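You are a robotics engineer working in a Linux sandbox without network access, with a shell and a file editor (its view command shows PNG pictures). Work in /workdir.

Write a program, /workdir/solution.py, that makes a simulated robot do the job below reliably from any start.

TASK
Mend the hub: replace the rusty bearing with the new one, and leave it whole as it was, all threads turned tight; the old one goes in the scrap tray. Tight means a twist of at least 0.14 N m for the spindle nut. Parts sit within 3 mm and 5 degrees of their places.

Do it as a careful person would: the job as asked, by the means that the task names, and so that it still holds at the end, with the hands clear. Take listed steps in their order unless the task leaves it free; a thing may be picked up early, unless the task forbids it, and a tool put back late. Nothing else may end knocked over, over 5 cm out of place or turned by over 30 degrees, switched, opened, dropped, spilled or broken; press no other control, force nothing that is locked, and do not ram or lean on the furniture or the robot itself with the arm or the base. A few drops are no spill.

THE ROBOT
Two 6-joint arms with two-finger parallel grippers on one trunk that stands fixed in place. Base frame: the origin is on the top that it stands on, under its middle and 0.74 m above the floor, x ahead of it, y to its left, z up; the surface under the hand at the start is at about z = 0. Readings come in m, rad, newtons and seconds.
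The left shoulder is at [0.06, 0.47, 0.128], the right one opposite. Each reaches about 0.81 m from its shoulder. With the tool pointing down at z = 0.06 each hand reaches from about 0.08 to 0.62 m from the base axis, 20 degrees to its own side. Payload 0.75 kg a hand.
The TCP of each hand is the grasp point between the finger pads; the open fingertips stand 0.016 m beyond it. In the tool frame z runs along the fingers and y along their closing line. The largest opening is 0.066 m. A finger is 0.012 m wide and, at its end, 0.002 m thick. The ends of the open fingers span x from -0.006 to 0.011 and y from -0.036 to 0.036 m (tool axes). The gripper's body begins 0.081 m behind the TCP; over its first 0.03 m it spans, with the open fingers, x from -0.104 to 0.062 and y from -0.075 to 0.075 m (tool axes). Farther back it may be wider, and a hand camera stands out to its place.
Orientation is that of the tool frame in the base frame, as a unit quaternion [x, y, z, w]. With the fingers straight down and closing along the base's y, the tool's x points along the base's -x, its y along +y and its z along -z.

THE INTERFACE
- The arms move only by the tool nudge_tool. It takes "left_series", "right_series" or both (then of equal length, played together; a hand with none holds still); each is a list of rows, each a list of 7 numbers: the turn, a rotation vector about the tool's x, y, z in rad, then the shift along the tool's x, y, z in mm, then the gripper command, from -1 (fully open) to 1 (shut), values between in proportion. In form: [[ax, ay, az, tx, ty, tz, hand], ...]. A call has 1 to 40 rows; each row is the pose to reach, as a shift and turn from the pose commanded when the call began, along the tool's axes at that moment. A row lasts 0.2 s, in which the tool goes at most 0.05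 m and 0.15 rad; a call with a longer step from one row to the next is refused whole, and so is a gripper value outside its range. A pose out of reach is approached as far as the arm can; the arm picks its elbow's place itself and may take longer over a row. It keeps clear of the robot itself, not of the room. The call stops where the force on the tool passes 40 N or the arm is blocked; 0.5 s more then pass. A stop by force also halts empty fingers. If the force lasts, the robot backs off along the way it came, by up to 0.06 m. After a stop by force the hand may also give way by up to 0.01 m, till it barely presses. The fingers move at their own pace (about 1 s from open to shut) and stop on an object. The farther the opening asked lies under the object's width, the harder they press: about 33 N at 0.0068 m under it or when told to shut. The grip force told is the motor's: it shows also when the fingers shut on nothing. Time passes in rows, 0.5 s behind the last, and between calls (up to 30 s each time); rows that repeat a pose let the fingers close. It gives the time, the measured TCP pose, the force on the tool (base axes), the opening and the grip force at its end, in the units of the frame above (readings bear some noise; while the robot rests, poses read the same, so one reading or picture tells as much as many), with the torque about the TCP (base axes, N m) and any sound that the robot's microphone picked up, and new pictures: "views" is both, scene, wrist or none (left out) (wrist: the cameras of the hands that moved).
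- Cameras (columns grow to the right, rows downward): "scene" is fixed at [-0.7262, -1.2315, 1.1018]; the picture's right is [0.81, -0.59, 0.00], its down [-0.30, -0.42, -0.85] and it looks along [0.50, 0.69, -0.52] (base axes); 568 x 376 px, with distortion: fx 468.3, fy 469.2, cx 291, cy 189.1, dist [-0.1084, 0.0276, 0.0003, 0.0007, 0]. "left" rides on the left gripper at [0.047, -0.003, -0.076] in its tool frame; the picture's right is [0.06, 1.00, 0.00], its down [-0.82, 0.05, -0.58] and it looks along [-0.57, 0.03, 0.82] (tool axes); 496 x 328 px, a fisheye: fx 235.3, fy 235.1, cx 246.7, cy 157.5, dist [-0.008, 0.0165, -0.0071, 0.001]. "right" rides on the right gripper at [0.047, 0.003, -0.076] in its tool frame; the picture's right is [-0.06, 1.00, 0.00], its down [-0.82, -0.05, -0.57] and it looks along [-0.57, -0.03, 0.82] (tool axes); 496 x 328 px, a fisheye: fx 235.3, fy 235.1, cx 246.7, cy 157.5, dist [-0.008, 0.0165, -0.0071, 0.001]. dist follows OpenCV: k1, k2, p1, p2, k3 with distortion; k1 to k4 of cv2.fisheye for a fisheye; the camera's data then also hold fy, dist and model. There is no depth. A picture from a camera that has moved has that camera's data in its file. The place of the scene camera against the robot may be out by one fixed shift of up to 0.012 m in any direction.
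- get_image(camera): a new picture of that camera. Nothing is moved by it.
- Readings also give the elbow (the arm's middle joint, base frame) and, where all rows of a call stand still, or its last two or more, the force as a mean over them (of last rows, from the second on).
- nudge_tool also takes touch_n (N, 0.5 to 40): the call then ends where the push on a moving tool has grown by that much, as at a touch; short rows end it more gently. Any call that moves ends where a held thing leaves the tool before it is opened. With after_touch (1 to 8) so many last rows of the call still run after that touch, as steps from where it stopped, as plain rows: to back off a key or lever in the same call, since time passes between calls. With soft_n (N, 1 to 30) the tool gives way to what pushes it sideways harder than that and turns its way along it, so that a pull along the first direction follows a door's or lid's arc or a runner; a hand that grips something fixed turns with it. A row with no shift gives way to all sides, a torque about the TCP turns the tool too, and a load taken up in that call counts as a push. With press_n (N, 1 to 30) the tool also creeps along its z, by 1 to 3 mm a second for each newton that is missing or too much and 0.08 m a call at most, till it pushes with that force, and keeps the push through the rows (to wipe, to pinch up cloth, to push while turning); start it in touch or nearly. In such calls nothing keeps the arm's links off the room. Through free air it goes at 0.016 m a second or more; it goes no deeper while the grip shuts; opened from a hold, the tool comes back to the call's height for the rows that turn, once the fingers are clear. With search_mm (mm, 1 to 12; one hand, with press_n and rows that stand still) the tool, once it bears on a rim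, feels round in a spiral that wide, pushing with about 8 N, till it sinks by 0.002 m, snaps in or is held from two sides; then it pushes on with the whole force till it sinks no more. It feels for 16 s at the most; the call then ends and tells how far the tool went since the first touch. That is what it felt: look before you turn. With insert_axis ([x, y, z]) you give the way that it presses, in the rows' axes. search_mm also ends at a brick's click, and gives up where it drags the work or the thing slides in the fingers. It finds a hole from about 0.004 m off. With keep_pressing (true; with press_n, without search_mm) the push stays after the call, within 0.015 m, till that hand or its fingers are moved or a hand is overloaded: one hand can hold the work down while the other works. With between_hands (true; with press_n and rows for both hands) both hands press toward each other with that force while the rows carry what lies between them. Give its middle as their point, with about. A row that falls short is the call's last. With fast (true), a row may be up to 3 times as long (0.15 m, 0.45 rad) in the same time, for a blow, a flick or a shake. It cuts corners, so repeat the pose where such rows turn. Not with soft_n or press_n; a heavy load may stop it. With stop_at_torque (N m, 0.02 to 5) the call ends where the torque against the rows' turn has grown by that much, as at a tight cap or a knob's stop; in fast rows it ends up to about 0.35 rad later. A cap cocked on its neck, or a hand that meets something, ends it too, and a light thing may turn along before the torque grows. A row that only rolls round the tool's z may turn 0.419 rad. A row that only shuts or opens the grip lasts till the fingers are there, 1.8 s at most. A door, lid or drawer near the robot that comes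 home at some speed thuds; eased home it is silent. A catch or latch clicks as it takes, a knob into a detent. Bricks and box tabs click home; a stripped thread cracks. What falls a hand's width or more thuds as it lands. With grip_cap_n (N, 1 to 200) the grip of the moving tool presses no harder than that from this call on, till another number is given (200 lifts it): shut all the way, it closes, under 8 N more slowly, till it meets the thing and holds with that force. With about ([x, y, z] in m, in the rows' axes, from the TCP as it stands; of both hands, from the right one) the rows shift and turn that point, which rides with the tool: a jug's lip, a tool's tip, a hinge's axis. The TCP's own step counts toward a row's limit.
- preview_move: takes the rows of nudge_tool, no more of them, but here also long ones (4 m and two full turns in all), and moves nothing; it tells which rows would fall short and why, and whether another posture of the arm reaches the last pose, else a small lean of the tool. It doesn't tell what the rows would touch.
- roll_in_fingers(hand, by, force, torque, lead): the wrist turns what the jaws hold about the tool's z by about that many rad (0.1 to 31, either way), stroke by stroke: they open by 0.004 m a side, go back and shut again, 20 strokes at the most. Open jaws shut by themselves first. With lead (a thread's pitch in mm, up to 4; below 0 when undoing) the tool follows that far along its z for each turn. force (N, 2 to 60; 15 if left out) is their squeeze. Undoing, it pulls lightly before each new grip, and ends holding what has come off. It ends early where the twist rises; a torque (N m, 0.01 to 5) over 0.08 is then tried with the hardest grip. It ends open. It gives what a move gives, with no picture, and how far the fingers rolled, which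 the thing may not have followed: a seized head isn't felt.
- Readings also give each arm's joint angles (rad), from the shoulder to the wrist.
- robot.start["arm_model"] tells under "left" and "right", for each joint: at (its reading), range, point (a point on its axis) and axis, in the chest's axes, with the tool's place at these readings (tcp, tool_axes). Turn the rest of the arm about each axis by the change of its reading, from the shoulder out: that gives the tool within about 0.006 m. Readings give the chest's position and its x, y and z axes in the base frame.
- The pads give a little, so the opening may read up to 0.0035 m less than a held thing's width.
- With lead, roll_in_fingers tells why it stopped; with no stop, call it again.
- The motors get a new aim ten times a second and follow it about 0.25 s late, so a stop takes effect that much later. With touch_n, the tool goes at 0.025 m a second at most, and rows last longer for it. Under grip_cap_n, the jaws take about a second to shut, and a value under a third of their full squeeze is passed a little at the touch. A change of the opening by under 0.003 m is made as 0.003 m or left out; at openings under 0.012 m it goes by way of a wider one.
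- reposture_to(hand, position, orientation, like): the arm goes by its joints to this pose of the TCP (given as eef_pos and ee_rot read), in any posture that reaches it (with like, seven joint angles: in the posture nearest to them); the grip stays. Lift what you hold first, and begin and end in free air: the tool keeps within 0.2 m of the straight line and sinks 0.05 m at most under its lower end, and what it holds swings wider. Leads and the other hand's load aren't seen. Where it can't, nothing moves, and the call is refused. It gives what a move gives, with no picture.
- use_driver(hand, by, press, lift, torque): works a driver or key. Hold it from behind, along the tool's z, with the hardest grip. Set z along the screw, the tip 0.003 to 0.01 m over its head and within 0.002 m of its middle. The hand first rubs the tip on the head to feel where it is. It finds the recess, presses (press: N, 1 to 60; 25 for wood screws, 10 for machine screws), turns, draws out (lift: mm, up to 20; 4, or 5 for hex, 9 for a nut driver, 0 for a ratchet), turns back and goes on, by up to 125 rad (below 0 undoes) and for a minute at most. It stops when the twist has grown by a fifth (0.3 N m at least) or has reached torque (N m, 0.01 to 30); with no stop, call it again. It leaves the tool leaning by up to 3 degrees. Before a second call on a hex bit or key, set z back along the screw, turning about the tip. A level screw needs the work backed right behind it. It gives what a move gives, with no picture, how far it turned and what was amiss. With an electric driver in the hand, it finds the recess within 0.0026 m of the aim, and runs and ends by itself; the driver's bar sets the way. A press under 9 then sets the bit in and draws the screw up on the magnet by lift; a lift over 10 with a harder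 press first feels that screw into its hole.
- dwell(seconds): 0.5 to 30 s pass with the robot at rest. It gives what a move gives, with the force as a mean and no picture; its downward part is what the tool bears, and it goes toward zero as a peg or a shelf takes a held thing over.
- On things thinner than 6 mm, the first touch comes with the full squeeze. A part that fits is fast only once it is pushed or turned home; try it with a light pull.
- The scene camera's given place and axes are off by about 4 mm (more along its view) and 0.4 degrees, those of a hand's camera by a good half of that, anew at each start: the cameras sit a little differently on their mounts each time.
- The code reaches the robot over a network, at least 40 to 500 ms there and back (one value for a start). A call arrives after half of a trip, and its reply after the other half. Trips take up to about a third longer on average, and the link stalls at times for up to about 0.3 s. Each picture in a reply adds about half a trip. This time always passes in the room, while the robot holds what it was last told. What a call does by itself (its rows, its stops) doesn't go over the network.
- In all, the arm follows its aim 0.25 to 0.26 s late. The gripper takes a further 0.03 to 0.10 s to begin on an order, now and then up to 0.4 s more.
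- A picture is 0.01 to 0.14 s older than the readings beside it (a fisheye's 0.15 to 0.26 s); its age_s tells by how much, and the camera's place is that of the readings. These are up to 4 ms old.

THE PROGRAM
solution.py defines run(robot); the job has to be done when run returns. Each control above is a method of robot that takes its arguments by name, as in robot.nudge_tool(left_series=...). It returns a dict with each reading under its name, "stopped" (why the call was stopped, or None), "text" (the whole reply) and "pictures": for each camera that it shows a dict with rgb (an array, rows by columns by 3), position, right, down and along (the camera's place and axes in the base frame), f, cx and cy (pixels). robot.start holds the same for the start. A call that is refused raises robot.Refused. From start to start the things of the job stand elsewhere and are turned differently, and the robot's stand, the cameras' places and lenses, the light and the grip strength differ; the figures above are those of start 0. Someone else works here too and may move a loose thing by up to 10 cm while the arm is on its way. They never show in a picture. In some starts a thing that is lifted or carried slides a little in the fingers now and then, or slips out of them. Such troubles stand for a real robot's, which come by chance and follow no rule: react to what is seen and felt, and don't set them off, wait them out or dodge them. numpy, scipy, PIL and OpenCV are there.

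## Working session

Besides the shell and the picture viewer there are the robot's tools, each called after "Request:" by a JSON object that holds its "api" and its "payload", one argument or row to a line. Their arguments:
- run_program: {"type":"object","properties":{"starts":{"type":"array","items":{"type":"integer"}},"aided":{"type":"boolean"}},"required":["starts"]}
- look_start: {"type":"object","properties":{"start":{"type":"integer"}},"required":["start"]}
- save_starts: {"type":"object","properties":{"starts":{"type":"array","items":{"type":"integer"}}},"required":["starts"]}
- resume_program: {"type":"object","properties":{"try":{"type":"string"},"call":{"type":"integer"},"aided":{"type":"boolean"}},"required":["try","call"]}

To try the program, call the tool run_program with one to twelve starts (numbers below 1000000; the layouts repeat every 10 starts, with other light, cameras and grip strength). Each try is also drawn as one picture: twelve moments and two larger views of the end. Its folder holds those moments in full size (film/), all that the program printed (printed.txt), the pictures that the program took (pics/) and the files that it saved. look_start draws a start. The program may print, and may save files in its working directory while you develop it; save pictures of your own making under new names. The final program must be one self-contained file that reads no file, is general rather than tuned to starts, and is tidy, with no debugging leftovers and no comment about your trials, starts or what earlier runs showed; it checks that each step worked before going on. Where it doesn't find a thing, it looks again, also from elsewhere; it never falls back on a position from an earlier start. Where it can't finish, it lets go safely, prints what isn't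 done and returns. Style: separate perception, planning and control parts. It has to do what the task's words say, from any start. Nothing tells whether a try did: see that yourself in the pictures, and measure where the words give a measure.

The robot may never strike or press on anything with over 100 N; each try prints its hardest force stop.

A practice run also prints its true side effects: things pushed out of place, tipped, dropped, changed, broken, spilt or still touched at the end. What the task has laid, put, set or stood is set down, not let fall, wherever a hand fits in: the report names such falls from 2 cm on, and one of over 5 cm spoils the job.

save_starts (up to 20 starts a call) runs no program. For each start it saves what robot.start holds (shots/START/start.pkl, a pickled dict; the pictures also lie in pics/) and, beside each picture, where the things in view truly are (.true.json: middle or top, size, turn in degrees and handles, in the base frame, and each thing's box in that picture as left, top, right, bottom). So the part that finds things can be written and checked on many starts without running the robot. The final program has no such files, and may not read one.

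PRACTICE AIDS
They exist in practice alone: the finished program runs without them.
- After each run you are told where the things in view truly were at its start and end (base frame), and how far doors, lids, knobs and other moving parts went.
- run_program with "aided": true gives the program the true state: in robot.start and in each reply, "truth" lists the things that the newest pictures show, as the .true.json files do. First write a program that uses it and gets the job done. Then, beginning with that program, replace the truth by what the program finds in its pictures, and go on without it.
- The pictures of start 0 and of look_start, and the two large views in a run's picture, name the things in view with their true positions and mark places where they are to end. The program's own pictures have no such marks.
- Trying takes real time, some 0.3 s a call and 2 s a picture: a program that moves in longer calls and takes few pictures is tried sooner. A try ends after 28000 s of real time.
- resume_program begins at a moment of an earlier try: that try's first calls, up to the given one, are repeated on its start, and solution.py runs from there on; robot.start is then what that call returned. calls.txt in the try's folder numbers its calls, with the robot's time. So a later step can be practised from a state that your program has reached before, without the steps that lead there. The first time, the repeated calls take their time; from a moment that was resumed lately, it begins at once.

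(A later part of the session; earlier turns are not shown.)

```bash
cd /workdir; for s in 0 4 5 6; do echo "--- $s"; cut -c1-170 runs/054_start$s/trace.txt | sed -n '/SAB hub/,$p' | awk '/examine/{n++} n<2' | grep -v " > \| < " | awk '!/\.\./ || NR%3==0' | head -24; done
```

```text
--- 0
   SAB hub right foot [163.7  13.7 143.4]
 227    !! stopped in row 1 (left hand): the held thing left the tool; the commanded pose is now the measured one
 227    . jaws n1  r [200.7 -25.4 194.5] off[0. 0. 0.] F[-1. -3. -2.] Tz-0.03 w0.0400
 227 Mishap: a stud of the hub is not in the fingers.
 233     .. l [200.8 -46.   86.3] off[3.1 1.2 1. ] F[ 1. -3.  6.] Tz-0.13 w0.0000
 236     .. l [201.4 -46.3  74.1] off[3.7 0.9 0.8] F[ 0. -4.  5.] Tz-0.16 w0.0000
 239     .. l [201.4 -46.9  63. ] off[3.7 0.3 1.7] F[ 1. -2.  5.] Tz-0.16 w0.0000
 242     .. l [201.5 -46.8  50.2] off[3.8 0.4 0.9] F[ 0. -1.  4.] Tz-0.14 w0.0000
 245     .. l [201.1 -45.9  37.8] off[3.4 1.3 0.5] F[ 1. -2.  4.] Tz-0.18 w0.0000
 248     .. l [201.4 -46.2  25.8] off[3.7 1.  0.5] F[ 2. -2.  5.] Tz-0.21 w0.0000
 250   . jaws n1  l [205.1 -45.2  25.2] off[ 3.7  1.  -0.6] F[ 2. -6.  0.] Tz-0.08 w0.0240
 253   . jaws n1  l [205.2 -44.5  85.3] off[0.3 0.  0.5] F[ 2. -4.  1.] Tz-0.05 w0.0300
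 261     . settle n1  r [251.5 -99.5 113.1] off[ 1.4 -0.5  0.1] F[-0.  1.  4.] Tz-0.05 w0.0660
 262     W four-stud hub [0.078, 0.015, 0.059] tilt 122 yaw 96.0 was [0.14, 0.052, 0.076] -90.0
 262     W small outer bearing [0.057, 0.01, 0.041] tilt 93 yaw 98.0 was [0.14, 0.05, 0.098] -90.0
 266     . settle n1  r [208.8 -81.5 114.2] off[-1.1 -0.5  1.2] F[-1.  2.  5.] Tz-0.01 w0.0660
 267     ~ fit_twice pic 267 P([234.8 -95.6   6.3] tilt 0.6 yaw 23 s-0.10) 
--- 4
   SAB hub left foot [141.5   8.6 142. ]
 250    . jaws n1  l [181.9  48.9 193.5] off[-3.   2.3 -8.7] F[-0.  2. -2.] Tz0.06 w0.0402
 250 Mishap: a stud of the hub is not in the fingers.
 253    !! stopped in row 6 (right hand): the held thing left the tool; the commanded pose is now the measured one heard: thud
 256     .. r [ 118.6 -130.4   84.2] off[ 1.7  0.3 -1.1] F[-0.  1.  5.] Tz0.13 w0.0000
 259     .. r [ 118.9 -130.4   72.6] off[ 2.   0.3 -0.7] F[0. 0. 6.] Tz0.12 w0.0000
 262     .. r [ 118.6 -130.9   60. ] off[ 1.7 -0.2 -1.3] F[1. 1. 5.] Tz0.09 w0.0000
 265     .. r [ 118.8 -131.1   49. ] off[ 1.9 -0.4 -0.3] F[0. 1. 6.] Tz0.17 w0.0000
 268     .. r [ 118.9 -131.3   35.9] off[ 2.  -0.6 -1.4] F[0. 1. 5.] Tz0.19 w0.0000
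 272   . jaws n1  r [ 122.  -131.7   28.6] off[ 2.6 -0.7 -0.2] F[-2.  0.  1.] Tz0.03 w0.0240
 276   . jaws n1  r [ 122.8 -132.4   86.7] off[0.4 0.3 0.6] F[ 0. -1.  1.] Tz0.01 w0.0300
 281     . settle n1  r [170.8 -94.7 113. ] off[-0.6  0.3  0. ] F[0. 2. 5.] Tz0.00 w0.0660
 282     W four-stud hub [0.087, -0.067, 0.044] tilt 134 yaw 24.0 was [0.14, 0.05, 0.076] -90.0
 282     W small outer bearing [0.064, -0.016, 0.013] tilt 22 yaw 155.0 was [0.14, 0.05, 0.098] -90.0
 286     . settle n1  r [128.1 -85.6 114.4] off[-0.5 -0.7  1.4] F[1. 2. 4.] Tz0.03 w0.0660
 287     ~ fit_twice pic 287 P([119.6 -83.9   5.1] tilt 0.8 yaw -11 s0.10) 
--- 5
   SAB hub right foot [139.5 -64.6 122.1]
 252    !! stopped in row 1 (left hand): the held thing left the tool; the commanded pose is now the measured one
 252    . jaws n1  r [ 97.8 -96.  181. ] off[0. 0. 0.] F[-1. -4. -2.] Tz-0.03 w0.0400
 252 Mishap: a stud of the hub is not in the fingers.
 259     .. l [181.5 -89.8  84.8] off[-0.6  0.2 -1.4] F[-1.  4.  2.] Tz0.01 w0.0000
 262     .. l [182.1 -89.8  72.7] off[-0.   0.2 -1.5] F[ 1. -3.  5.] Tz-0.17 w0.0000
 265     .. l [182.2 -89.6  62.9] off[0.1 0.4 0.7] F[ 0. -3.  6.] Tz-0.13 w0.0000
 268     .. l [181.1 -90.8  53.4] off[-1.  -0.8  3.2] F[-1. -2.  7.] Tz-0.16 w0.0000
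 271     .. l [177.1 -91.3  43.9] off[-5.  -1.3  5.7] F[-3.  1.  9.] Tz-0.19 w0.0000
 274     .. l [176.7 -91.4  32.3] off[-5.4 -1.4  6.1] F[-4.  1.  9.] Tz-0.09 w0.0000
 277   . jaws n1  l [171.9 -91.8  26.5] off[-5.8 -1.  -0.4] F[-2.  2. -0.] Tz0.05 w0.0236
 280   . jaws n1  l [181.7 -90.4  84.9] off[4.3 0.2 1.1] F[0. 2. 0.] Tz0.02 w0.0300
 288     . settle n1  r [ 160.9 -124.4  114.3] off[-0.6  0.5  1.3] F[-0.  1.  5.] Tz-0.02 w0.0660
 289     W new bearing [0.293, -0.123, 0.008] tilt 0 yaw 107.0 was [0.265, -0.12, 0.008] 64.0
 289     W four-stud hub [0.247, -0.137, 0.043] tilt 158 yaw 51.0 was [0.141, 0.05, 0.076] -104.0
 289     W small outer bearing [0.254, -0.135, 0.016] tilt 72 yaw -122.0 was [0.14, 0.05, 0.098] -96.0
 293     . settle n1  r [ 119.2 -113.2  113.2] off[0.6 2.  0.2] F[-1.  0.  5.] Tz0.05 w0.0660
 294     ~ fit_twice pic 294 P([134.6 -95.8 -11.5] tilt 1.7 yaw -46 s0.18) 
--- 6
   SAB hub left foot [152.3 -58.2 122.4]
 258    !! stopped in row 1 (right hand): the held thing left the tool; the commanded pose is now the measured one heard: thud
 258    . jaws n1  l [191.6 -20.1 173.6] off[0. 0. 0.] F[-4.  7. -4.] Tz0.07 w0.0403
 258 Mishap: a stud of the hub is not in the fingers.
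 259   !! None heard: thud, thud
 264      .. r [ 120.1 -139.7   95.1] off[-0.5  1.3  2.8] F[0. 2. 6.] Tz0.05 w0.0000
 267     .. r [ 120.  -139.9   82.8] off[-0.6  1.1  2.5] F[0. 2. 6.] Tz0.02 w0.0000
 270     .. r [ 120.2 -140.2   71.4] off[-0.4  0.8  3.1] F[0. 2. 6.] Tz0.10 w0.0000
 273     .. r [ 120.2 -140.    59.9] off[-0.4  1.   3.6] F[1. 2. 6.] Tz0.08 w0.0000
 276     .. r [ 120.7 -139.7   46.7] off[0.1 1.3 2.4] F[1. 2. 5.] Tz0.10 w0.0000
 279     .. r [ 120.5 -139.8   35.8] off[-0.1  1.2  3.5] F[-0.  2.  6.] Tz0.10 w0.0000
 283   . jaws n1  r [ 121.1 -140.6   27.1] off[-0.1 -0.4 -0.3] F[ 1.  0. -2.] Tz0.12 w0.0241
 287   . jaws n1  r [ 119.9 -140.5   89.8] off[-0.6  1.2  1.6] F[0. 6. 1.] Tz0.07 w0.0300
 292     . settle n1  r [ 182.2 -106.2  111. ] off[ 1.  -0.4 -2. ] F[1. 2. 4.] Tz0.00 w0.0660
 297     . settle n1  r [138.3 -95.5 113.5] off[-0.4 -1.2  0.5] F[0. 3. 4.] Tz-0.04 w0.0660
 298     ~ fit_twice pic 298 P([142.5 -87.8  -4.9] tilt 1.0 yaw -31 s0.12) 
```

```bash
cd /workdir; cut -c1-190 runs/054_start8/trace.txt | awk '$1>=186 && $1<=262' | head -75
```

```text
 186  > stow washer
 186   > take washer
 186    > reach_seat washer
 190     . settle n1  l [133.7  41.6 135.2] off[ 0.2 -0.2  1.2] F[-1.  4.  2.] Tz0.02 w0.0357
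 191       .. l [133.8  41.2 133.6] off[ 0.3 -0.6  2.6] F[-0. -2.  6.] Tz0.05 w0.0357
 192       .. l [133.9  40.5 130.3] off[ 0.4 -1.3  2.3] F[-0. -2.  6.] Tz0.01 w0.0357
 193       .. l [133.8  41.3 127.1] off[ 0.3 -0.5  2.1] F[ 1. -3.  6.] Tz0.00 w0.0357
 194       .. l [134.   41.1 124.7] off[ 0.5 -0.7  2.7] F[-1. -3.  6.] Tz0.04 w0.0357
 195       .. l [133.6  40.6 123. ] off[ 0.1 -1.2  4. ] F[-1. -3. 11.] Tz-0.03 w0.0354
 196       .. l [133.7  40.4 123. ] off[ 0.2 -1.4  7. ] F[-1. -3. 17.] Tz0.08 w0.0354
 196     . lower n6 True l [133.7  40.4 123. ] off[ 0.2 -1.4  7. ] F[-1. -3. 17.] Tz0.08 w0.0354
 197    < reach_seat P([133.1  44.2 106. ] tilt 0.0 yaw 0 s0.00)
 198    . jaws n1  l [134.   39.9 125.1] off[ 0.3 -0.5  2.1] F[-2. 10.  1.] Tz-0.04 w0.0304
 198    > draw_up
 199     !! stopped in row 3 (left hand): the held thing left the tool; the commanded pose is now the measured one
 199       .. l [133.8  39.3 127.4] off[0. 0. 0.] F[-1.  7. -5.] Tz0.03 w0.0174
 199 Mishap: the washer slipped from the fingers.
 199  > recover washer
 201   . jaws n1  l [133.8  39.2 127.4] off[ 0.  -0.1  0. ] F[ 0.  1. -2.] Tz-0.04 w0.0232
 203   > locate washer
 203    > examine washer (P([133.1  44.2 106. ] tilt 0.0 yaw 0 s0.00) P([132.8  44.2 109. ] til 0.01 0.005
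 207     . settle n1  l [124.6  23.9 191.6] off[-0.9  0.3  0.6] F[  2. -12.   1.] Tz-0.02 w0.0658
 208     W spindle nut [0.205, 0.196, 0.008] tilt 0 yaw 31.0 was [0.14, 0.051, 0.146] 89.0
 212     . settle n1  l [141.2  66.1 190.5] off[ 0.5  1.2 -0.5] F[  2. -16.   4.] Tz0.02 w0.0658
 213     ~ fit_twice pic 213 P([132.   43.8 108.5] tilt 11.6 yaw -42 s0.52) uter bearing d[-8.  -6.2 18.5] t0 y-90.0 | indle washer d[-8.  -6.2  2. ] t0 y-76.0
 213    < examine P([132.   43.8 108.5] tilt 11.6 yaw -42 s0.52)
 213    > see_seat left washer
 217     . settle n1  l [133.9  41.5 159.7] off[ 0.4 -0.3 -0.3] F[-1. 10. -3.] Tz0.05 w0.0658
 218     ~ fit pic 218 P([133.1  43.9 104.8] tilt 0.1 yaw -0 s0.58) uter bearing d[-6.9 -6.1 14.8] t0 y-90.0 | indle washer d[-6.9 -6.1 -1.7] t0 y-76.0
 218    < see_seat P([133.1  43.9 104.8] tilt 0.1 yaw -0 s0.58)
 218  > stow washer
 218   > take washer
 218    > reach_seat washer
 220     . settle n2  l [133.7  41.4 134.3] off[ 0.5 -0.5  0.1] F[-1. -2.  5.] Tz0.02 w0.0357
 221       .. l [133.8  40.8 132.2] off[ 0.6 -1.1  1. ] F[ 0. -2.  5.] Tz0.01 w0.0357
 222       .. l [134.   40.2 128.2] off[ 0.8 -1.7 -0. ] F[ 1. -2.  5.] Tz0.02 w0.0357
 223       .. l [134.1  40.7 125.7] off[ 0.9 -1.2  0.5] F[-0.  0.  4.] Tz0.02 w0.0357
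 224       .. l [133.8  40.4 123.5] off[ 0.6 -1.5  1.3] F[ 0. -4. 10.] Tz0.00 w0.0354
 225       .. l [133.7  40.3 123. ] off[ 0.5 -1.6  3.8] F[ 0. -6. 17.] Tz0.05 w0.0354
 225     . lower n5 True l [133.7  40.3 123. ] off[ 0.5 -1.6  3.8] F[ 0. -6. 17.] Tz0.05 w0.0354
 226    < reach_seat P([133.1  44.2 106. ] tilt 0.0 yaw 0 s0.00)
 227    . jaws n1  l [133.8  40.1 123.6] off[ 0.1 -0.2  0.6] F[-0. -2.  1.] Tz0.00 w0.0304
 227    > draw_up
 228       .. l [134.3  39.9 126.1] off[ 0.5 -0.2 -1.5] F[-1.  2. -7.] Tz-0.02 w0.0304
 229       .. l [134.4  40.  129. ] off[ 0.6 -0.1 -2.6] F[ 0.  0. -7.] Tz0.01 w0.0304
 230       .. l [134.2  40.3 132.9] off[ 0.4  0.2 -2.7] F[-1. -0. -8.] Tz0.02 w0.0304
 231       .. l [134.2  40.  136.7] off[ 0.4 -0.1 -2.9] F[-0.  0. -7.] Tz0.02 w0.0304
 232     > gauge
 233      W spindle washer [0.141, 0.049, 0.136] tilt 0 yaw -76.0 was [0.14, 0.05, 0.108] -90.0
 233      ~ fit_held pic 233 P([134.   43.7 135. ] tilt 0.2 yaw -0 s0.51) indle washer d[-7.  -5.3  0.5] t0 y-76.0
 233   > park
 233    > set_down [-20.0, 200.0, 0.0]
 237     !! stopped in row 7 (left hand): the held thing left the tool; the commanded pose is now the measured one
 237 Mishap: the left arm was stopped on its way: stopped in row 7 (left hand): the held thing left the tool; the commanded pose is now the measured one.
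 237  > recover washer
 240   > locate washer
 240    > examine washer (P([133.1  44.2 106. ] tilt 0.0 yaw 0 s0.00) P([132.8  44.2 109. ] til 0.01 0.005
 244     . settle n1  l [126.   22.9 191.6] off[ 0.5 -0.7  0.6] F[  3. -17.   5.] Tz-0.01 w0.0661
 245     W spindle washer [-0.008, 0.205, 0.002] tilt 0 yaw -27.0 was [0.141, 0.049, 0.136] -76.0
 249     . settle n1  l [140.8  64.8 190.7] off[ 0.1 -0.1 -0.3] F[  2. -15.   4.] Tz-0.03 w0.0661
 250     ~ fit_twice pic 250 P([129.1  43.2 119. ] tilt 11.4 yaw 127 s0.48) 
 250    < examine P([129.1  43.2 119. ] tilt 11.4 yaw 127 s0.48)
 250    > see_seat left washer
 254     . settle n1  l [133.7  42.5 158.8] off[ 0.2  0.7 -1.2] F[-2. 13. -4.] Tz-0.03 w0.0661
 255     ~ fit pic 255 P([131.1  45.3 106.7] tilt 0.2 yaw 0 s0.40) uter bearing d[-8.9 -4.7 16.7] t0 y-90.0
 255    < see_seat P([131.1  45.3 106.7] tilt 0.2 yaw 0 s0.40)
 255    > survey
```

```bash
cd /workdir && ls && wc -l src/* && ls runs | tail -5
```

```text
dev
pics
runs
shots
solution.py
src
start0
tmp
  107 src/00_head.py
  234 src/10_view.py
   33 src/11_hand.py
  113 src/12_parts.py
  172 src/13_find.py
  288 src/20_plan.py
  272 src/30_arm.py
  206 src/40_hand.py
   97 src/41_fit.py
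  149 src/42_hub.py
  170 src/43_scout.py
  172 src/50_job.py
 2013 total
054_start4
054_start5
054_start6
054_start7
054_start8
```

```bash
cd /workdir && cat src/00_head.py src/30_arm.py src/40_hand.py
```

```text
"""Replace the rusty inner bearing of a trailer hub with two arms.

The file has four parts: geometry, perception, planning and control; the job
at the end strings them together. Lengths are in metres, angles in radians.
"""
from contextlib import suppress
from dataclasses import dataclass, field, replace
from functools import partial

import cv2
import numpy as np
from scipy.spatial.transform import Rotation

UP = np.array([0.0, 0.0, 1.0])


# ---------------------------------------------------------------- geometry

def turn(vector):
    """The matrix of a rotation vector."""
    return cv2.Rodrigues(np.array(vector, float))[0]


def turn_vector(matrix):
    """The rotation vector of a matrix."""
    return Rotation.from_matrix(matrix).as_rotvec()


def turn_between(a, b):
    """The shortest rotation that takes unit vector a to unit vector b."""
    axis = np.cross(a, b)
    return turn(axis * np.arctan2(norm(axis), a @ b) / max(norm(axis), 1e-12))


def norm(vector):
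    return float(np.linalg.norm(vector))


def unit(vector):
    return vector / norm(vector)


def wrap(angle, period=2 * np.pi):
    return (angle + period / 2) % period - period / 2


def heading(angle):
    return np.array([np.cos(angle), np.sin(angle), 0.0])


def bearing_of(vector):
    return float(np.arctan2(vector[1], vector[0]))


def apart(a, b):
    """The distance of two places, seen from above."""
    return norm((a - b)[:2])


def at_height(point, z):
    return np.array([point[0], point[1], z])


def hand_axes(yaw, lean=0.0):
    """Fingers down with the camera behind the heading yaw, leaning camera-up by lean."""
    return turn(yaw * UP) @ turn([0.0, np.pi + lean, 0.0])


def hand_yaw(axes):
    return bearing_of(axes[:, 1]) - np.pi / 2


@dataclass
class Pose:
    """Where a thing is: the middle of its foot, its axes, and how well it was seen."""
    place: np.ndarray
    axes: np.ndarray = field(default_factory=lambda: np.eye(3))
    score: float = 0.0

    def apply(self, points):
        return np.asarray(points) @ self.axes.T + self.place

    def along(self, height):
        return self.place + height * self.axes[:, 2]

    def shifted(self, shift):
        return replace(self, place=self.place + shift)

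    def carry(self, local):
        """The pose of a thing that is given in this frame."""
        return Pose(self.apply(local.place), self.axes @ local.axes, local.score)

    def local(self, other):
        """The pose of a thing in this frame."""
        return Pose((other.place - self.place) @ self.axes, self.axes.T @ other.axes, other.score)

    @property
    def yaw(self):
        return bearing_of(self.axes[:, 0])

    @property
    def tilt(self):
        return float(np.arccos(np.clip(self.axes[2, 2], -1, 1)))


def best_of(poses):
    return max(poses, key=lambda pose: pose.score, default=Pose(np.zeros(3)))


# ----------------------------------------------------------------- control

JOINTS = [0, 1, 3, 4, 5, 6]


class Trouble(Exception):
    """A step did not work."""


def leans(hand):
    return bool(hand.axes[2, 2] > -0.96)


class Chain:
    """The kinematics of one arm."""

    def __init__(self, model, chest):
        self.zero = np.array(model["at"])[JOINTS]
        self.points = chest.apply(np.array(model["point"])[JOINTS])
        axes = np.array(model["axis"])[JOINTS] @ chest.axes.T
        self.axes = axes / np.linalg.norm(axes, axis=1, keepdims=True)
        self.tool = chest.carry(Pose(np.array(model["tcp"]),
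                                     Rotation.from_matrix(np.transpose(model["tool_axes"])).as_matrix()))
        self.shoulder = self.points[1]

    def forward(self, angles):
        """The tool's pose and its Jacobian."""
        link, points, axes = Pose(np.zeros(3)), [], []
        for point, axis, angle in zip(self.points, self.axes, angles - self.zero):
            points.append(link.apply(point))
            axes.append(link.axes @ axis)
            spin = turn(axis * angle)
            link = link.carry(Pose(point - spin @ point, spin))
        tool = link.carry(self.tool)
        return tool, np.vstack([np.cross(axes, tool.place - points).T, np.transpose(axes)])

    def inverse(self, pose, angles):
        for _ in range(40):
            tool, jacobian = self.forward(angles)
            error = np.r_[pose.place - tool.place, turn_vector(pose.axes @ tool.axes.T)]
            if norm(error) < 1e-6:
                break
            step = np.linalg.solve(jacobian.T @ jacobian + 1e-6 * np.eye(6), jacobian.T @ error)
            angles = angles + step * min(1.0, 0.3 / np.abs(step).max())
        return angles

    def facing(self, place):
        """The heading from the shoulder to a place: there the wrist is at mid roll."""
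        return bearing_of(place - self.shoulder)

    def unwound(self, pose):
        facing = self.facing(pose.along(-WRIST_BEHIND))
        return facing + wrap(hand_yaw(pose.axes) - facing)

    def rows_needed(self, start, end, step):
        spin = self.unwound(end) - self.unwound(start)
        lean = norm(turn_vector(end.axes @ (turn(spin * UP) @ start.axes).T))
        return int(np.ceil(max(norm(end.place - start.place) / step, np.hypot(spin, lean) / 0.11, 1)))

    def between(self, start, end, count):
        """Poses on the straight way from start to end, the wrist rolling within its range."""
        spin = self.unwound(end) - self.unwound(start)
        lean = turn_vector(turn(-spin * UP) @ end.axes @ start.axes.T)
        return [Pose(start.place + t * (end.place - start.place), turn(t * spin * UP) @ turn(t * lean) @ start.axes)
                for t in np.arange(1, count + 1) / count]


class Arm:
    """One arm. Its joints stick within a band round their command, which it leads them by."""

    def __init__(self, robot, side):
        self.robot, self.side = robot, side
        self.outward = 1 if side == "left" else -1
        start = robot.start
        self.chain = Chain(start["arm_model"][side],
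                           Pose(np.array(start["chest position"]), np.transpose(start["chest axes"])))
        self.errors = {}
        self.edge = np.full(6, 0.5)
        self.jaw = -1.0
        self.heard = ""
        self.read(start)
        self.anchor()
        picture = start["pictures"][side]
        self.mount = calibrate_mount(picture, self.reading.local(camera_of(picture)), self.opening)

    def read(self, reply):
        self.stopped = reply.get("stopped")
        self.heard += " ".join(line for line in reply.get("text", "").splitlines() if line.startswith("heard"))
        self.reading = Pose(np.array(reply[self.side + "_eef_pos"], float),
                            Rotation.from_quat(reply[self.side + "_ee_rot"]).as_matrix())
        angles = np.array(reply[self.side + "_joint angles"], float)[JOINTS]
        self.angles = self.chain.inverse(self.reading, angles)
        self.opening = reply[self.side + "_gripper_width"]
        self.force = np.array(reply[self.side + "_contact_force"], float)
        self.torque = np.array(reply[self.side + "_torque"], float)

    def _error(self, pose):
        """What puts a reading right, as learnt with the hand upright or leaning like this."""
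        tilt, shift = self.errors.get(leans(pose), self.errors.get(not leans(pose), np.zeros((2, 3))))
        return turn(turn(self.chain.facing(pose.place) * UP) @ tilt), shift

    @property
    def pose(self):
        """Where the hand truly is, as far as that is known."""
        tilt, shift = self._error(self.reading)
        return Pose(self.reading.place + shift, tilt @ self.reading.axes)

    def levelled(self, upright):
        """Where an upright thing stands that the camera saw leaning."""
        fix = turn_between(upright.axes[:, 2], UP)
        return Pose(self.pose.place + fix @ (upright.place - self.pose.place), fix @ upright.axes, upright.score)

    def calibrate(self, upright, place):
        """Learn the hand's errors from how its camera saw an upright thing at a known place."""
        tilt, shift = self._error(self.reading)
        tilt = turn_vector(turn_between(upright.axes[:, 2], UP) @ tilt)
        shift = shift + place - self.levelled(upright).place
        self.errors[leans(self.reading)] = turn(-self.chain.facing(self.reading.place) * UP) @ tilt, shift
        self.anchor()

    def _led(self, angles):
        """The command that holds the joints at these angles, each at its edge of the band."""
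        reach = apart(self.chain.forward(angles)[0].along(-WRIST_BEHIND), self.chain.shoulder)
        width = np.array([2, 8 + 66 * reach, 11, 2.5, 6, 2]) * 1e-3
        middle = np.array([0, -3 - 42 * reach, 3, 8, -4, 0]) * 1e-3
        return self.chain.forward(angles + middle + (self.edge - 0.5) * width)[0]

    def anchor(self):
        """Take the hand to stand free where it is read."""
        self.planned = self.angles
        self.command = self._led(self.angles)
        self.aim = self.pose

    def ends_of_way(self, goal):
        """The planned pose and the goal, both as they would be read."""
        self.aim = goal
        tilt, shift = self._error(goal)
        return self.chain.forward(self.planned)[0], Pose(goal.place - shift, tilt.T @ goal.axes)

    def commands_along(self, poses):
        commands, angles = [], self.planned
        for pose in poses:
            angles = self.chain.inverse(pose, angles)
            moving = np.abs(angles - self.planned) > 0.0012
            self.edge = np.where(moving, angles > self.planned, self.edge)
            self.planned = np.where(moving, angles, self.planned)
            commands.append(self._led(self.planned))
        return commands

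    def rows_for(self, commands):
        steps = [self.command.local(command) for command in commands]
        self.command = commands[-1]
        return [[*turn_vector(step.axes).tolist(), *(1000 * step.place).tolist(), self.jaw] for step in steps]

    def call(self, rows, **options):
        return send({self: rows}, **options)

    def lead(self, goal, step=0.03):
        """Carry the command on to a goal, whether or not the hand has followed so far."""
        return lead_together({self: goal}, step)

    def move(self, goal, step=0.03):
        self.anchor()
        if not self.lead(goal, step):
            raise Trouble(f"the {self.side} arm was stopped on its way: {self.stopped}")

    def settle(self, goal, within=0.0008, step=0.03):
        """Move till the hand is read at the goal. Stuck joints slip in jumps, so each new try has a run-up."""
        self.move(goal, step)
        for _ in range(4):
            off = goal.local(self.pose)
            if norm(off.place * [1, 1, 0.5]) < within and norm(turn_vector(off.axes)) < 12 * within:
                break
            self.anchor()
            commands, nearer = [], self.chain.between(self.pose, goal, 4)[2 if norm(off.place) < 0.003 else 3]
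            for pose in (nearer.shifted(0.012 * UP), nearer):
                ends = self.ends_of_way(pose)
                commands += self.commands_along(self.chain.between(*ends, max(self.chain.rows_needed(*ends, step), 3)))
                commands.append(commands[-1])
            if not play({self: commands[:-1]}):
                raise Trouble(f"the {self.side} arm was stopped: {self.stopped}")
        if norm(self.pose.place - goal.place) > 0.006 + 2 * within:
            raise Trouble(f"the {self.side} hand does not get to its place")

    def ease(self):
        """Take the strain off a hand that bears on something."""
        ease_together([self])

    def set_jaws(self, opening):
        self.jaw = float(np.clip(1 - 2 * opening / FULL_OPENING, -1, 1))

    def jaws(self, opening):
        self.set_jaws(opening)
        self.call([[0.0] * 6 + [self.jaw]] * 2)

    def lower(self, z, step=0.004):
        """Go straight down to a height; True if the hand comes to bear on something before."""
        return lower_together([self], self.aim.place[2] - z, step)

    def roll(self, angle, pace=0.4, **options):
        """Turn the wrist alone, anticlockwise from above; False if it was stopped."""
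        steps = int(np.ceil(abs(angle) / pace))
        for first in range(0, steps, 36):
            count = min(steps - first, 36)
            rows = [[0.0, 0.0, -angle * min(k, count) / steps, 0.0, 0.0, 0.0, self.jaw] for k in range(1, count + 3)]
            if not self.call(rows, **options):
                return False
        self.edge[5] = angle > 0
        self.anchor()
        return True

    def look(self):
        picture = self.robot.get_image(camera=self.side)["pictures"][self.side]
        view = View(picture, self.pose.carry(self.mount))
        for outline in finger_outlines(self.opening):
            view.hide(self.pose.apply(outline))
        return view


def send(rows, **options):
    """One call with rows for one arm or both; False if it was stopped or refused."""
    arms = list(rows)
    robot = arms[0].robot
    try:
        reply = robot.nudge_tool(**{arm.side + "_series": rows[arm] for arm in arms}, **options)
    except robot.Refused as refusal:
        reply = {**robot.dwell(seconds=0.5), "stopped": str(refusal)}
    for arm in arms:
        arm.read(reply)
        if arm.stopped:
            arm.edge = np.full(6, 0.5)
            arm.anchor()
    return not reply["stopped"]


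def play(commands):
    """Send equally long lists of commands to the arms; False if they were stopped."""
    for first in range(0, len(next(iter(commands.values()))), 38):
        rows = {arm: arm.rows_for(poses[first:first + 38]) for arm, poses in commands.items()}
        if not send({arm: series + series[-1:] * 2 for arm, series in rows.items()}):
            return False
    return True


def lead_together(goals, step):
    ways = {arm: arm.ends_of_way(goal) for arm, goal in goals.items()}
    count = max(arm.chain.rows_needed(*ends, step) for arm, ends in ways.items())
    return play({arm: arm.commands_along(arm.chain.between(*ends, count)) for arm, ends in ways.items()})


def ease_together(arms):
    commands = {}
    for arm in arms:
        arm.edge, arm.planned, arm.aim = np.full(6, 0.5), arm.angles, arm.pose
        commands[arm] = arm.chain.between(arm.command, arm._led(arm.angles), 4)
    play(commands)


def lower_together(arms, depth, step):
    """Go down by a depth in steps; True as soon as the hands lag and the force has grown."""
    least_lag = least_force = np.inf
    for _ in range(int(np.ceil(depth / step))):
        if not lead_together({arm: arm.aim.shifted(-step * UP) for arm in arms}, 0.003):
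            return True
        lag = np.mean([arm.pose.place[2] - arm.aim.place[2] for arm in arms])
        force = np.mean([arm.force[2] for arm in arms])
        if force - least_force > 3.5 and lag - least_lag > 0.003 or force > max(least_force + 5.5, 11.5):
            return True
        least_lag, least_force = min(least_lag + 0.0004, lag), min(least_force + 0.5, force)
    return False


class Hand(Arm):
    """An arm at work on the bench, and the small part in its fingers."""

    def __init__(self, robot, side, bench):
        super().__init__(robot, side)
        self.bench = bench
        self.partner = self.load = None
        self.failed = []

    def over_spindle(self, tips):
        return grasp_over(self.bench.axis, tips, self.chain.facing(self.bench.axis))

    def travel(self, goal, within=0.0008):
        """Up, across above all that stands on the spindle, and down to a goal."""
        start = self.pose
        if apart(goal.place, start.place) > 0.04 or norm(turn_vector(goal.axes @ start.axes.T)) > 0.3:
            if self.partner.pose.place[2] < 0.28:
                stand_by(self.partner)
            hang = max(FINGER_REACH, start.place[2] - self.load_height() if self.load else 0.0)
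            start, end = (Pose(at_height(pose.place, max(pose.place[2], self.bench.top() + hang + 0.018)), pose.axes)
                          for pose in (start, goal))
            for pose in (start, self.bench.planner().detour(self, start, end), end):
                self.move(pose)
                self.check_hold()
        self.settle(goal, within)
        self.check_hold()

    def holds(self):
        return self.load is not None and self.opening > self.load.part.width - 0.006

    def check_hold(self):
        if self.load and not self.holds():
            raise Trouble(f"the {self.load.part.name} slipped from the fingers")

    def load_height(self):
        return self.load.part.span(self.pose.carry(self.load.pose))[0]

    def grip(self, part, pose):
        self.jaws(0.0)
        if not -0.003 < self.opening - part.width < max(0.005, 2 * part.radius - part.width + 0.002):
            raise Trouble(f"the fingers do not find the {part.name}")
        held = self.pose.local(steadied(pose))
        self.load, self.heard = Load(part, held.shifted(part.middle(held) * [0, -1, 0])), ""

    def gauge(self):
        """Look how the part lies in the fingers, in which it may have slid or tipped."""
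        self.check_hold()
        seen = fit_held(self.look(), self.load.part, self.pose.carry(self.load.pose), self.pose)
        if seen.score > SEEN:
            self.load.pose = self.pose.local(seen)

    def reach_seat(self, part):
        """Bring the open fingers round a part that sits in its place on the spindle."""
        if part is WASHER:
            self.set_jaws(2 * part.radius + 0.003)
            self.travel(self.over_spindle(HUB.seat + HUB.height + 0.006))
            self.lower(part.seat + FINGER_REACH - 0.008, 0.003)
            self.ease()
        else:
            self.set_jaws(FULL_OPENING)
            self.travel(self.over_spindle(part.seat + part.height + 0.006))
            self.settle(self.over_spindle(part.seat + part.grip), step=0.01)
        return self.bench.seat(part)

    def reach_for(self, part):
        """Bring the open fingers round a loose part, looking at it twice on the way."""
        pose, opening = self.bench.places[part], min(2 * part.radius + 0.018, FULL_OPENING)
        yaw, lean = self.bench.planner(without=[part]).grasp(self, part, pose, opening, self.failed)
        self.failed.append(hand_axes(yaw, lean))
        self.set_jaws(FULL_OPENING)
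        for above, radius in ((0.045, 0.025 if self.bench.on_bench(part) else 0.008), (0.01, 0.005)):
            rise = 2 * part.extent(pose.tilt) - part.grip + above
            self.travel(grasp_round(part, pose, yaw, lean).shifted(rise * UP), 0.002)
            pose = fit_part(self.look(), part, steadied(pose), radius, 0.003 + 0.4 * radius)
            if pose.score < SEEN:
                raise Trouble(f"the {part.name} is not where it was")
            yaw = squared(part, pose, yaw)
            self.set_jaws(opening)
        goal = grasp_round(part, steadied(pose), yaw, lean)
        if part is not WASHER or pose.tilt > ASKEW:
            self.settle(goal, step=0.01)
            return pose
        self.settle(goal.shifted(0.008 * UP), step=0.01)
        if self.lower(goal.place[2] - 0.012, 0.003):
            self.ease()
            return Pose(at_height(pose.place, self.pose.place[2] - FINGER_REACH))
        self.settle(goal, step=0.01)
        return pose

    def take(self, part):
        """Grip a part where it is, and draw it up and off."""
        if part is NUT and self.bench.threaded(NUT):
            unscrew(self)
        else:
            self.grip(part, self.reach_seat(part) if self.bench.seated(part) else self.reach_for(part))
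        self.draw_up()
        self.failed = []

    def comes_free(self):
        """Pull lightly on what the hand holds; True if it follows."""
        start = self.pose.place[2]
        for _ in range(5):
            self.lead(self.aim.shifted(0.004 * UP), 0.004)
            if self.pose.place[2] > start + 0.003:
                return True
            if self.force[2] < -19:
                break
        self.ease()
        return False

    def draw_up(self):
        """Lift the load straight up; on the spindle, by small steps till it gives and then past the tip."""
        part, start, rise = self.load.part, self.pose, 0.02
        if apart(start.place, self.bench.axis) < 0.03:
            self.anchor()
            while self.pose.place[2] < start.place[2] + 0.012:
                moved = self.lead(self.aim.shifted(0.004 * UP), 0.004)
                self.check_hold()
                if not moved or self.aim.place[2] > start.place[2] + 0.06:
                    raise Trouble(f"the {part.name} does not come up")
            rise = max(SPINDLE_TOP + 0.01 - self.load_height(), 0.0)
        self.move(Pose(at_height(start.place, self.pose.place[2] + rise), start.axes), 0.008)
        self.gauge()
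        self.bench.places.pop(part, None)

    def let_go(self, spare=0.016):
        part = self.load.part
        self.ease()
        self.bench.places[part] = steadied(self.pose.carry(self.load.pose))
        self.load = None
        self.jaws(self.opening + spare)
        self.move(self.pose.shifted((max(part.height, part.width) - part.grip + 0.012) * UP), 0.01)

    def set_down(self, spot):
        part = self.load.part
        goal = self.bench.planner().roomiest(self, spot, partial(self.load.hand_over, spot), self.opening + 0.016)
        self.travel(goal.shifted(0.018 * UP), 0.002)
        borne = self.lower(goal.place[2] - 0.022)
        self.check_hold()
        if not borne or self.load_height() > spot[2] + 0.011:
            self.bench.bad_spots.append(spot)
            raise Trouble(f"the {part.name} does not come to stand")
        self.let_go()
        self.bench.places[part] = part.lying(self.bench.places[part])

    def park(self, *others):
        """Set the load down where this hand and others can take it."""
        self.set_down(self.bench.parking([self, *others], self.load.part))

    def bring_over(self, height, yaw=None):
        """Hold the load over the spindle with its foot at a height."""
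        foot = self.bench.axis + height * UP
        yaw = self.chain.facing(foot) if yaw is None else yaw
        self.travel(self.load.hand_over(foot, yaw), 0.002)
        self.gauge()
        self.settle(self.load.hand_over(foot, yaw), 0.0006)

    def slide_down(self, height, beyond=0.012):
        """Lower the load along the spindle till its foot is at a height, feeling past what catches it."""
        part = self.load.part
        for _ in range(3):
            self.lower(self.aim.place[2] - (self.load_height() - height) - beyond, 0.003)
            self.check_hold()
            if self.load_height() > height + 0.003 and part is not WASHER:
                down = self.reading.axes.T @ -UP
                self.call([[0.0] * 6 + [self.jaw]] * 3, press_n=8, search_mm=3, insert_axis=down.tolist())
                self.anchor()
            if self.load_height() < height + 0.003:
                return
        raise Trouble(f"the {part.name} does not go down the spindle")

    def clear(self):
        """Leave the work. What the fingers still hold is parked if it comes free; True if it was."""
        self.ease()
        if self.holds() and self.comes_free():
            self.draw_up()
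            self.park()
            return True
        self.load = None
        if self.jaw > 0 and self.opening > 0.004:
            self.jaws(self.opening + 0.006)
        if self.pose.place[2] < 0.17:
            self.move(Pose(at_height(self.pose.place, 0.17), self.pose.axes), 0.01)
        return False

    def give_up(self):
        """Lower a load till something bears it, and open."""
        if self.holds():
            self.ease()
            self.lower(0.0)
            self.let_go(0.008)


def stand_by(*hands):
    """Up and out to the side, where a hand is in nobody's way."""
    for hand in hands:
        hand.anchor()
    low = {hand: Pose(at_height(hand.pose.place, 0.2), hand.pose.axes) for hand in hands if hand.pose.place[2] < 0.19}
    if low:
        lead_together(low, 0.03)
    for hand in hands:
        if not hand.load:
            hand.set_jaws(FULL_OPENING)
    lead_together({hand: leaning(hand, [0.2, hand.outward * 0.33, 0.32]) for hand in hands}, 0.03)
```

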